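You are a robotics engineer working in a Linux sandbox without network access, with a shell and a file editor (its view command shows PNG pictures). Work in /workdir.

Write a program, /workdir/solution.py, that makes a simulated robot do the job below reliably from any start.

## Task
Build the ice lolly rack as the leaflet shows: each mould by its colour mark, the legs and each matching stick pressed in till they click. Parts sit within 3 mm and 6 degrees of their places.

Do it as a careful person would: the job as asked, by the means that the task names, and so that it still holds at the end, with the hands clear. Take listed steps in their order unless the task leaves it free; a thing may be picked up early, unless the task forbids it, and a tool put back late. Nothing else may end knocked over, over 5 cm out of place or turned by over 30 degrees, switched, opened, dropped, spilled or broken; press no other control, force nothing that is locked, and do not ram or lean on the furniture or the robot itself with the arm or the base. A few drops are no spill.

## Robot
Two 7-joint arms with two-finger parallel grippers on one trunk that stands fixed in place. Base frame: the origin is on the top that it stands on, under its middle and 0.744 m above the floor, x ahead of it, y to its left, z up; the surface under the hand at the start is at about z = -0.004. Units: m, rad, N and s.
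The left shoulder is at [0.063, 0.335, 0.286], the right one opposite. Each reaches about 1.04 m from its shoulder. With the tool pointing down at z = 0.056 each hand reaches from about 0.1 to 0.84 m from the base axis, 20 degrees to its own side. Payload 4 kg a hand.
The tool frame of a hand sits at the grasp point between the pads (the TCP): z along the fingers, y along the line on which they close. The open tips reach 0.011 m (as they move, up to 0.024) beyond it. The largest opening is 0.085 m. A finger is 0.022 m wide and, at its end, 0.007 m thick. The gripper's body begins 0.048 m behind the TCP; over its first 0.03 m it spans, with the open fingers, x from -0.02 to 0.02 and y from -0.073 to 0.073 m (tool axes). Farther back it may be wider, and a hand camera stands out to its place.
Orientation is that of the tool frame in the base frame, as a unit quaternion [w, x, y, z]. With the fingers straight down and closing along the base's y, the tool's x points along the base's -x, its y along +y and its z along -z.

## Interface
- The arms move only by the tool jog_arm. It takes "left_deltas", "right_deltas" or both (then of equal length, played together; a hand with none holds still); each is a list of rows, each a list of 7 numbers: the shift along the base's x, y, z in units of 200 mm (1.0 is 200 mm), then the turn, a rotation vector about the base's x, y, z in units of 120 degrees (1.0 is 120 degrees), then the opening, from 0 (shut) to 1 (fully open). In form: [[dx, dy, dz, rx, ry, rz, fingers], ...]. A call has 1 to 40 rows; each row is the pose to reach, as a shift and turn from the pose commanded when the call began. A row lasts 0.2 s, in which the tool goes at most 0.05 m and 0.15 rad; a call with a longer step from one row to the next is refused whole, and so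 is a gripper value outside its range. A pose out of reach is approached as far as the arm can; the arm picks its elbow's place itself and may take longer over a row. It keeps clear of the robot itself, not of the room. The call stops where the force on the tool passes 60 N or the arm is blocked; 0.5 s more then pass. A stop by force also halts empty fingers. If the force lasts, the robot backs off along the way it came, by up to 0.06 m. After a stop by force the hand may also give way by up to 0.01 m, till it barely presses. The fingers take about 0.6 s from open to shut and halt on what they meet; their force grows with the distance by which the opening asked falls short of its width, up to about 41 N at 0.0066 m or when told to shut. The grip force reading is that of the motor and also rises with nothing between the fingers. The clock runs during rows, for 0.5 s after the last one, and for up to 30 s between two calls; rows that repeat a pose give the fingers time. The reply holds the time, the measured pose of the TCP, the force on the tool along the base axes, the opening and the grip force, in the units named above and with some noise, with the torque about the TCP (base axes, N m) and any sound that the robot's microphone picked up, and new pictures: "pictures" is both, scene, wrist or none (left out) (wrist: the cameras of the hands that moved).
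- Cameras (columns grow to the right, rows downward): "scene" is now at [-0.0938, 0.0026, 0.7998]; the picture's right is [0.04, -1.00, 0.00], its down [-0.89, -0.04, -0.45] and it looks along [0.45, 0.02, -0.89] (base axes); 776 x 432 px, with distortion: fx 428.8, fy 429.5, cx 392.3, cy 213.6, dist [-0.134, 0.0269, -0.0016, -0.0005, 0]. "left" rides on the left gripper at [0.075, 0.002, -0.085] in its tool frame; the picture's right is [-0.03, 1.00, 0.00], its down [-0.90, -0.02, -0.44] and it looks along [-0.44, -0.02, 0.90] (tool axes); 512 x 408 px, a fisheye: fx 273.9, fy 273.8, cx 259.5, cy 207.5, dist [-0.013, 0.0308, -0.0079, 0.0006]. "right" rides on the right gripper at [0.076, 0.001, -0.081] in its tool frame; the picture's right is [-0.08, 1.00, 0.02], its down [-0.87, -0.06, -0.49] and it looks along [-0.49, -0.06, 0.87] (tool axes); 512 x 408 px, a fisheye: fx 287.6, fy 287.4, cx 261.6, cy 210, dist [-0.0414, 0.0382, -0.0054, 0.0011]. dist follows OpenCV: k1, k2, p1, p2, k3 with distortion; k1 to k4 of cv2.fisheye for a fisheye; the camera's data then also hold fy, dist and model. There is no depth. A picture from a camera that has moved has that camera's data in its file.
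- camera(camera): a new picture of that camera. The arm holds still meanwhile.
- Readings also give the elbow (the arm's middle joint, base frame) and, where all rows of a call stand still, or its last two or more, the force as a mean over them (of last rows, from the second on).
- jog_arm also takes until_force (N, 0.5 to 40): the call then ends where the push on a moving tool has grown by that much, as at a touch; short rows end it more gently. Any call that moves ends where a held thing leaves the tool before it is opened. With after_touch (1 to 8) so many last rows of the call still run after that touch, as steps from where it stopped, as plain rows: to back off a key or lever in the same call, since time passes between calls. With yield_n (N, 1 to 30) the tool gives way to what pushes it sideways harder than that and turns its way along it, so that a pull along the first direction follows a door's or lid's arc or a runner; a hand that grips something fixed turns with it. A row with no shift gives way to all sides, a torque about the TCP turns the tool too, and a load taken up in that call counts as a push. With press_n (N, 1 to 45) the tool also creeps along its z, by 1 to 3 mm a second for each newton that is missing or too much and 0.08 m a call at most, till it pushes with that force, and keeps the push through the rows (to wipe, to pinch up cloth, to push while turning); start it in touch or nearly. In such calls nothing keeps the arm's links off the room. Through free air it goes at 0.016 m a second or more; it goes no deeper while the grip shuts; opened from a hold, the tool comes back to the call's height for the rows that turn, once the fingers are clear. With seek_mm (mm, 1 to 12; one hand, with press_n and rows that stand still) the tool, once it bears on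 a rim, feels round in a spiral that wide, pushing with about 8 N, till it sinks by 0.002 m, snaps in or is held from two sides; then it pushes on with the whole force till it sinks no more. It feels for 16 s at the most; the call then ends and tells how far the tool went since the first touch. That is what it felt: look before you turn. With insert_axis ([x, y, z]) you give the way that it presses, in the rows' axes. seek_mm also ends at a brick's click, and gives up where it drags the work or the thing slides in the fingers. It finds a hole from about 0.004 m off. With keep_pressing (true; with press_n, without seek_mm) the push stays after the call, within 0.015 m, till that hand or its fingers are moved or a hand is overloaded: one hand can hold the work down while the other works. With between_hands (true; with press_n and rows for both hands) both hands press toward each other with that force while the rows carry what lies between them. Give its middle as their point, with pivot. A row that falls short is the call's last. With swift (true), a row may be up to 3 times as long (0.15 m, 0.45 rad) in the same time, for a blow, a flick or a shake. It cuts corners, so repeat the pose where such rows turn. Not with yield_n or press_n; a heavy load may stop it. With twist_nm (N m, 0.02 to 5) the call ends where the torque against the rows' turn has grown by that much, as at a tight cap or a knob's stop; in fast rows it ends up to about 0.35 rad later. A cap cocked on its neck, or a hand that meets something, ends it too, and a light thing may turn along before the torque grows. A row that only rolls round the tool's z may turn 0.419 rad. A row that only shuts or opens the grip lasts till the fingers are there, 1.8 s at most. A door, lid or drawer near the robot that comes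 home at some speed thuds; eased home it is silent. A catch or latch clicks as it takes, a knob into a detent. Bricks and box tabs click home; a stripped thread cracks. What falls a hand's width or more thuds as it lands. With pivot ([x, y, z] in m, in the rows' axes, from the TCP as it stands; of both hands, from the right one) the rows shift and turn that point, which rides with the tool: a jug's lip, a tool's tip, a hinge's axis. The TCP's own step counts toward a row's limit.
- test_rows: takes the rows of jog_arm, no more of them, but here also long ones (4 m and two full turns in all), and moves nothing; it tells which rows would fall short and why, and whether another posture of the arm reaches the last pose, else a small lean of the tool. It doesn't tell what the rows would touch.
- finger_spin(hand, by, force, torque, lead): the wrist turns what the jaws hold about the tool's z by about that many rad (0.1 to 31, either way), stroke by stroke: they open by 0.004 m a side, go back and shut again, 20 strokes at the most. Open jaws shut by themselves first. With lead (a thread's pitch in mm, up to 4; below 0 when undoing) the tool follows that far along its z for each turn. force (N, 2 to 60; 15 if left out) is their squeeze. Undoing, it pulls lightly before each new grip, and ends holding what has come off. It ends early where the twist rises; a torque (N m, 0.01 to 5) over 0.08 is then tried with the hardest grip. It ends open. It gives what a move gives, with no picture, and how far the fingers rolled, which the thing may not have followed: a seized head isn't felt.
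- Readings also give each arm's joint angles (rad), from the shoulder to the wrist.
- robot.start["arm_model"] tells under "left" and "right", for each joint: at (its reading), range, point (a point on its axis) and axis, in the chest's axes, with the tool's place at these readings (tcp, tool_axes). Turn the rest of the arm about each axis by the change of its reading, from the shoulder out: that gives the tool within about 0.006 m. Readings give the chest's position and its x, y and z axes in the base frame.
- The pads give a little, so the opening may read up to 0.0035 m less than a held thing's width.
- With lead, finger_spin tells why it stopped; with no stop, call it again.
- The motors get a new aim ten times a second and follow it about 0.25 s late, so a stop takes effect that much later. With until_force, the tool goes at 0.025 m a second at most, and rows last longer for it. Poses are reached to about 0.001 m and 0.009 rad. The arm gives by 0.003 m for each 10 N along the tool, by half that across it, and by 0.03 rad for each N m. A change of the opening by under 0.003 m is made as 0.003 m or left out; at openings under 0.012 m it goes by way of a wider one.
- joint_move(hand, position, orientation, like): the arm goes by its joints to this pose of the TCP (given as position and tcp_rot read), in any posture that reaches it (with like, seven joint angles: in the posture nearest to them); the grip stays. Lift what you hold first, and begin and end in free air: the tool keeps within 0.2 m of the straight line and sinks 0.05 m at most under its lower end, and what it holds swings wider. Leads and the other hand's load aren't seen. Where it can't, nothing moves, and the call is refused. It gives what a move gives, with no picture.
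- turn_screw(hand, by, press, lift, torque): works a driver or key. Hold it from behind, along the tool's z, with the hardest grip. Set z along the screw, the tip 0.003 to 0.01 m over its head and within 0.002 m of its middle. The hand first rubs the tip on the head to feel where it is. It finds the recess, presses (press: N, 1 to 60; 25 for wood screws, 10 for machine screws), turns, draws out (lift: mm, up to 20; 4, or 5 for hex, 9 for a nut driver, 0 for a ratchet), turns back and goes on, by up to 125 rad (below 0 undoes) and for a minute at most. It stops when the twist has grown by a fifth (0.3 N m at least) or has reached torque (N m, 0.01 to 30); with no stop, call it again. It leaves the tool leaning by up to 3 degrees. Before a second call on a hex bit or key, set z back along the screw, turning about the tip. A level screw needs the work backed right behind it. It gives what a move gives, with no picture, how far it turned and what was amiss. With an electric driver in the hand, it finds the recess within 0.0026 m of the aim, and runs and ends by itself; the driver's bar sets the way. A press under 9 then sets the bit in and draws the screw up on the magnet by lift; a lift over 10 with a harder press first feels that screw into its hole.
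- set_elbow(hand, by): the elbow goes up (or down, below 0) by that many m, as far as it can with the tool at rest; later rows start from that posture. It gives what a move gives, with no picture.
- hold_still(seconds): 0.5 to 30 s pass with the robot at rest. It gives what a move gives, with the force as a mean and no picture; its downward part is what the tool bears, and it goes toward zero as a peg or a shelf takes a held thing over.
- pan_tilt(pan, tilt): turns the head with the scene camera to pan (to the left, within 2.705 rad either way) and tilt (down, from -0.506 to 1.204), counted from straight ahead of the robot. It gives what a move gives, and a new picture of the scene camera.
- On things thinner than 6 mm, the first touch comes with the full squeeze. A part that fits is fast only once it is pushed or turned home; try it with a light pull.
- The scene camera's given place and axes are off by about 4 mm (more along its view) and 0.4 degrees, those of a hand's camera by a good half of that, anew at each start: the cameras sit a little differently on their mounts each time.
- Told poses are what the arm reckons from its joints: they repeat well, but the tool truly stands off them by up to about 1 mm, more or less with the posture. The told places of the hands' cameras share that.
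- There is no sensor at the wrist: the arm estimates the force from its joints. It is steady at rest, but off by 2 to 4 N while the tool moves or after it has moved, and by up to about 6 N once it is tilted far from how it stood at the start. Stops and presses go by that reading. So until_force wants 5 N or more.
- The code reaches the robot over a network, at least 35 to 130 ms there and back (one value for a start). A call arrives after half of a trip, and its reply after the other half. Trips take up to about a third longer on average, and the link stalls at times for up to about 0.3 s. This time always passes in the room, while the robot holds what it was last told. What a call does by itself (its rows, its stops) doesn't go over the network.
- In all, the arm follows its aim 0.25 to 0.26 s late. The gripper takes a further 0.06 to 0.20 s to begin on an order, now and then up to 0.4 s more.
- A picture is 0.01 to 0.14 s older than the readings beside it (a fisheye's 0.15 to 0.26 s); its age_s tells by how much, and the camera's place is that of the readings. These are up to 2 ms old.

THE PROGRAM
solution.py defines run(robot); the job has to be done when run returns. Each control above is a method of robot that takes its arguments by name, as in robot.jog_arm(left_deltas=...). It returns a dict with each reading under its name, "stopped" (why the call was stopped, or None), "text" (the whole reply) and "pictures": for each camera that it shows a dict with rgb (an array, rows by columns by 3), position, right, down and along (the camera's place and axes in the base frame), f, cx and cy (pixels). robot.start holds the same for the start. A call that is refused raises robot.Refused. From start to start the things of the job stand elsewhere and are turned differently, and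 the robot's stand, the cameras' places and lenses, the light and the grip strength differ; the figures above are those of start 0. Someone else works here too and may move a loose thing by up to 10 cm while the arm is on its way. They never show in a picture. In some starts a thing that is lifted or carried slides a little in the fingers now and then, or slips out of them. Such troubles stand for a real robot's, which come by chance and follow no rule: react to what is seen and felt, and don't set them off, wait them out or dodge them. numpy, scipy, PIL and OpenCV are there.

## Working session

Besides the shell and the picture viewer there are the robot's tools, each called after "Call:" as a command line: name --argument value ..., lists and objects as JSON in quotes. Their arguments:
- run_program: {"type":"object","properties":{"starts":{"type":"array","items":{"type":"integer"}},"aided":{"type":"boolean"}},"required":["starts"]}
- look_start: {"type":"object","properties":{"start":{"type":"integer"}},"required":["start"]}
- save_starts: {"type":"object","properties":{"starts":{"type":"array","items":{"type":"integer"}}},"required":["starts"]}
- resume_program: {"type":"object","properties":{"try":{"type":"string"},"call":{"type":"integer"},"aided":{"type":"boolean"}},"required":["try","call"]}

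Start 0 reads:
clock: 0.0
left_position: [0.4581, 0.0365, 0.2376]
left_tcp_rot: [0.0, 0.0, 1.0, 0.0]
left_ft_force: [0.0, 0.0, 0.0]
left_wrist_torque: [0.0, 0.0, 0.0]
left_opening: 0.0852
left_grip_force: 0.0
left_joint angles: [0.494, 0.508, -0.222, 1.424, 0.113, 1.222, 2.414]
left_elbow: [0.242, 0.2381, 0.6541]
right_position: [0.4525, -0.3018, 0.3247]
right_tcp_rot: [0.0, 0.001, 1.0, 0.0]
right_ft_force: [0.0, 0.0, 0.0]
right_wrist_torque: [0.0, 0.0, 0.0]
right_opening: 0.0852
right_grip_force: 0.1
right_joint angles: [-0.805, 0.572, -1.457, 1.543, 0.569, 1.532, 2.485]
right_elbow: [0.2069, -0.4979, 0.643]
chest position: [-0.0, 0.0001, 0.2858]
chest axes: [[1.0, 0.0001, 0.0], [-0.0001, 1.0, 0.0], [0.0, 0.0, 1.0]]
head pan, tilt: [0.038, 1.1]
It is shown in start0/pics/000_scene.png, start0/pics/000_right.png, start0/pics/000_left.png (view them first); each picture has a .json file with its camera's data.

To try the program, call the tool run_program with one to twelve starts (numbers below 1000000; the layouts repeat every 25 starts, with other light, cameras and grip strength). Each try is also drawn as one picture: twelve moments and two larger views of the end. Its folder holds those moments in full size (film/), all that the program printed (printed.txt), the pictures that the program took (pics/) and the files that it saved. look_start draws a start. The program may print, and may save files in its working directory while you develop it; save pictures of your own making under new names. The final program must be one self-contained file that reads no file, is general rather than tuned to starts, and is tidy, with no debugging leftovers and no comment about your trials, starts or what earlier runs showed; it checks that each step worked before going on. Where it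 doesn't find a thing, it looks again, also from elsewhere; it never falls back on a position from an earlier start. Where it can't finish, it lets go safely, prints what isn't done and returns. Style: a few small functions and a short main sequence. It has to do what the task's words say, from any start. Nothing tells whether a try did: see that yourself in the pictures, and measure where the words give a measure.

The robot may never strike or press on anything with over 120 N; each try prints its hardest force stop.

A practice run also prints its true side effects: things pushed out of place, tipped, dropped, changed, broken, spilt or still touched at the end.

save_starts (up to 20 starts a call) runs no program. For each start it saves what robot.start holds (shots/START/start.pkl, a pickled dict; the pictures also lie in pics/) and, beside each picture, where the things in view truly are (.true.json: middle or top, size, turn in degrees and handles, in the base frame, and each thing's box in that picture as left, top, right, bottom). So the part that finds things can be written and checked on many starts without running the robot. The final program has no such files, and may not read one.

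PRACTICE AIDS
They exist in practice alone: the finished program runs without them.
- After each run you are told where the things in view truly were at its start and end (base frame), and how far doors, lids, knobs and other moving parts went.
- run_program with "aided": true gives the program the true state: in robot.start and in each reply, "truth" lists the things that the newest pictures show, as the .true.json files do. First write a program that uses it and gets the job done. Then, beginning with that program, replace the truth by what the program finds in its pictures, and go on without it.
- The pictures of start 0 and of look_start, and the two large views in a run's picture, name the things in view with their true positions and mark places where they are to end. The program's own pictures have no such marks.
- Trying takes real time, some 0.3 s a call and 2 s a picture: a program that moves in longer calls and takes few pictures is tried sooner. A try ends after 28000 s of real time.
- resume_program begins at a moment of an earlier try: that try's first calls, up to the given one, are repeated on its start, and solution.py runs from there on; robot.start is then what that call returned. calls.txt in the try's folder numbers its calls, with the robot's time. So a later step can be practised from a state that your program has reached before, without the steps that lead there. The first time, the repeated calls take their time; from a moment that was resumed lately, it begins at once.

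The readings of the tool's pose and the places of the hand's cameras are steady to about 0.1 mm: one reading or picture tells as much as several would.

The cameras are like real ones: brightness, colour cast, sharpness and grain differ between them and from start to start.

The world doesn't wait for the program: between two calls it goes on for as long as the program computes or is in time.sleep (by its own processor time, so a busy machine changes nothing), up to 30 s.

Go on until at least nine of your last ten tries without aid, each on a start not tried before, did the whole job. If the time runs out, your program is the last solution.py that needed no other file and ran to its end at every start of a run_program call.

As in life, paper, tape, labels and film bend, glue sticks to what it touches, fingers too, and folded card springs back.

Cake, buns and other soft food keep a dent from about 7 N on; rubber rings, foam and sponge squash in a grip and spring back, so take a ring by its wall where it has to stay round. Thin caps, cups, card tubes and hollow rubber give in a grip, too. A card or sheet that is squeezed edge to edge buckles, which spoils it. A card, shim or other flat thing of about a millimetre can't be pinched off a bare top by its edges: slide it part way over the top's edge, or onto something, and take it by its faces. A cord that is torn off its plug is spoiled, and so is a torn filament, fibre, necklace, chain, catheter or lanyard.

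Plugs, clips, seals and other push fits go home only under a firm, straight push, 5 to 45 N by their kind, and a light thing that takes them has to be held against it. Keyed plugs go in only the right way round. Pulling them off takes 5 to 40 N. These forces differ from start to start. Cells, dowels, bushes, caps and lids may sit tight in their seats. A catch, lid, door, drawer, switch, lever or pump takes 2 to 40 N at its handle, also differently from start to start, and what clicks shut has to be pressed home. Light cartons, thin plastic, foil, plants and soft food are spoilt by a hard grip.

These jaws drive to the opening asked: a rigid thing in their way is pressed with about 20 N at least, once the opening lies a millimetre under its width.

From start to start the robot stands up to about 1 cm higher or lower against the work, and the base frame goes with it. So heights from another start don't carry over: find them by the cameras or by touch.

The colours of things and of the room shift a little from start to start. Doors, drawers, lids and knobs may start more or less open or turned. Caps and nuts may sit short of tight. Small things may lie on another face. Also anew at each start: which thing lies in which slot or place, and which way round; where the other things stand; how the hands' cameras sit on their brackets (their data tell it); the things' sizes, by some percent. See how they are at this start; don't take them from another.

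```bash
cd /workdir; ls -laR . | head -50; for f in start0/pics/*.json; do echo $f; cat $f; echo; done; nproc; free -g; python3 -c "import cv2, scipy, numpy; print(cv2.__version__, scipy.__version__, numpy.__version__)"
```

```text
.:
total 16
drwxr-xr-x  4 agent agent 4096 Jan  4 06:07 .
drwxr-xr-x 22 root  root  4096 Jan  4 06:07 ..
drwxr-xr-x  2 agent agent 4096 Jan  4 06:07 pics
drwxr-xr-x  3 agent agent 4096 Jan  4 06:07 start0

./pics:
total 8
drwxr-xr-x 2 agent agent 4096 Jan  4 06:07 .
drwxr-xr-x 4 agent agent 4096 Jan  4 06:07 ..

./start0:
total 12
drwxr-xr-x 3 agent agent 4096 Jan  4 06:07 .
drwxr-xr-x 4 agent agent 4096 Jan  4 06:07 ..
drwxr-xr-x 2 agent agent 4096 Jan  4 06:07 pics

./start0/pics:
total 1100
drwxr-xr-x 2 agent agent   4096 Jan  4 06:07 .
drwxr-xr-x 3 agent agent   4096 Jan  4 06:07 ..
-rw-r--r-- 1 agent agent    273 Jan  1  1970 000_left.json
-rw-r--r-- 1 agent agent 341586 Jan  1  1970 000_left.png
-rw-r--r-- 1 agent agent    278 Jan  1  1970 000_right.json
-rw-r--r-- 1 agent agent 317126 Jan  1  1970 000_right.png
-rw-r--r-- 1 agent agent    278 Jan  1  1970 000_scene.json
-rw-r--r-- 1 agent agent 441488 Jan  1  1970 000_scene.png
start0/pics/000_left.json
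{"position": [0.3833, 0.0379, 0.3221], "right": [0.029, 0.9996, -0.0027], "down": [0.8985, -0.0248, 0.4381], "along": [0.438, -0.0151, -0.8989], "f": 273.9, "cx": 259.5, "cy": 207.5, "fy": 273.8, "dist": [-0.013, 0.0308, -0.0079, 0.0006], "model": "fisheye", "age_s": 0.21}
start0/pics/000_right.json
{"position": [0.3751, -0.3002, 0.4051], "right": [0.0859, 0.9961, -0.0186], "down": [0.8665, -0.0655, 0.4948], "along": [0.4917, -0.0587, -0.8688], "f": 287.6, "cx": 261.6, "cy": 210.0, "fy": 287.4, "dist": [-0.0414, 0.0382, -0.0054, 0.0011], "model": "fisheye", "age_s": 0.193}
start0/pics/000_scene.json
{"position": [-0.0938, 0.0026, 0.7998], "right": [0.0394, -0.9992, 0.0], "down": [-0.8902, -0.0351, -0.4542], "along": [0.4539, 0.0179, -0.8909], "f": 428.8, "cx": 392.3, "cy": 213.6, "fy": 429.5, "dist": [-0.134, 0.0269, -0.0016, -0.0005, 0], "model": "radial", "age_s": 0.082}
2
               total        used        free      shared  buff/cache   available
Mem:               3           0           3           0           0           3
Swap:              0           0           0
4.12.0 1.16.1 2.3.5
```

View /workdir/start0/pics/000_scene.png

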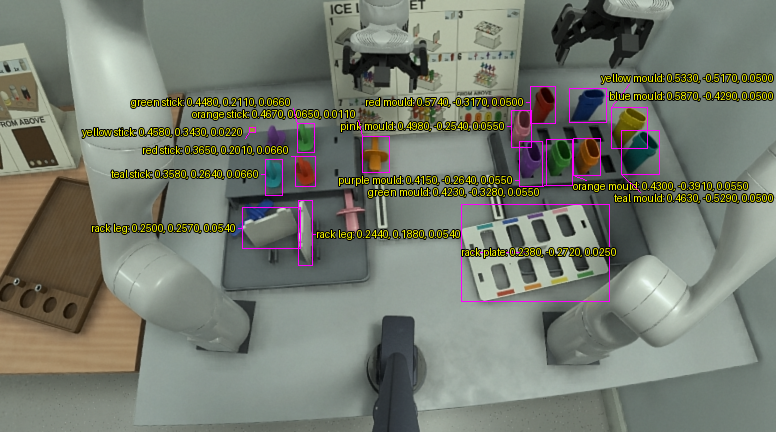

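View /workdir/start0/pics/000_left.png

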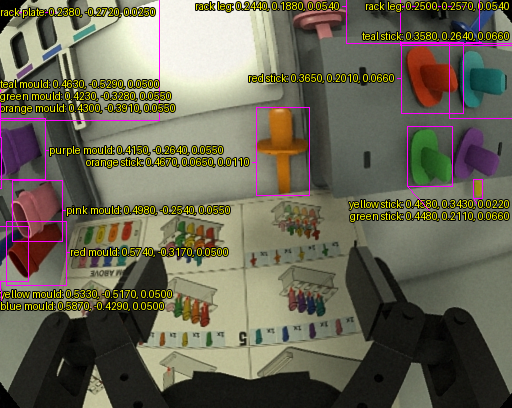

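View /workdir/start0/pics/000_right.png

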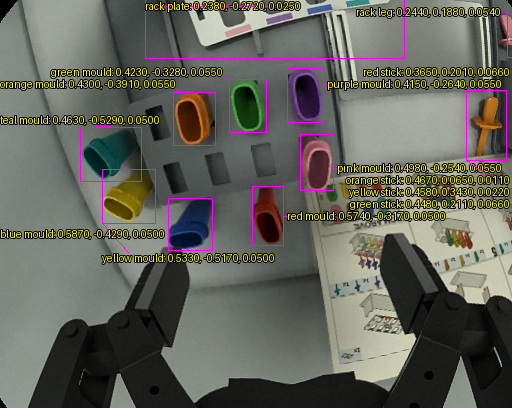

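Call:
save_starts --starts '[0,1,2,3,4,5,6,7,8,9,10,11]'

```text
shots/0: start.pkl, pics/000_scene.true.json, pics/000_right.true.json, pics/000_left.true.json
shots/1: start.pkl, pics/000_scene.true.json, pics/000_right.true.json, pics/000_left.true.json
shots/2: start.pkl, pics/000_scene.true.json, pics/000_right.true.json, pics/000_left.true.json
shots/3: start.pkl, pics/000_scene.true.json, pics/000_right.true.json, pics/000_left.true.json
shots/4: start.pkl, pics/000_scene.true.json, pics/000_right.true.json, pics/000_left.true.json
shots/5: start.pkl, pics/000_scene.true.json, pics/000_right.true.json, pics/000_left.true.json
shots/6: start.pkl, pics/000_scene.true.json, pics/000_right.true.json, pics/000_left.true.json
shots/7: start.pkl, pics/000_scene.true.json, pics/000_right.true.json, pics/000_left.true.json
shots/8: start.pkl, pics/000_scene.true.json, pics/000_right.true.json, pics/000_left.true.json
shots/9: start.pkl, pics/000_scene.true.json, pics/000_right.true.json, pics/000_left.true.json
shots/10: start.pkl, pics/000_scene.true.json, pics/000_right.true.json, pics/000_left.true.json
shots/11: start.pkl, pics/000_scene.true.json, pics/000_right.true.json, pics/000_left.true.json
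```

Call:
look_start --start 1

```text
clock: 0.0
left_position: [0.4175, 0.3486, 0.2992]
left_tcp_rot: [0.001, 0.0, 1.0, 0.0]
left_ft_force: [0.0, 0.0, 0.0]
left_wrist_torque: [0.0, 0.0, 0.0]
left_opening: 0.0853
left_grip_force: 0.2
left_joint angles: [2.021, -0.672, 1.396, 1.766, 0.663, 1.524, 2.433]
left_elbow: [0.1821, 0.5569, 0.619]
right_position: [0.3757, -0.0207, 0.3111]
right_tcp_rot: [0.0, 0.0, 1.0, 0.0]
right_ft_force: [0.0, 0.0, 0.0]
right_wrist_torque: [0.0, 0.0, 0.0]
right_opening: 0.0853
right_grip_force: 0.0
right_joint angles: [0.728, 0.326, -0.063, 1.45, 0.021, 1.365, 2.349]
right_elbow: [0.1643, -0.2452, 0.684]
chest position: [0.0001, -0.0001, 0.2858]
chest axes: [[1.0, -0.0005, 0.0], [0.0005, 1.0, 0.0], [0.0, 0.0, 1.0]]
head pan, tilt: [0.126, 1.126]
pictures: runs/002_start1/pics/000_scene.png, runs/002_start1/pics/000_right.png, runs/002_start1/pics/000_left.png
```

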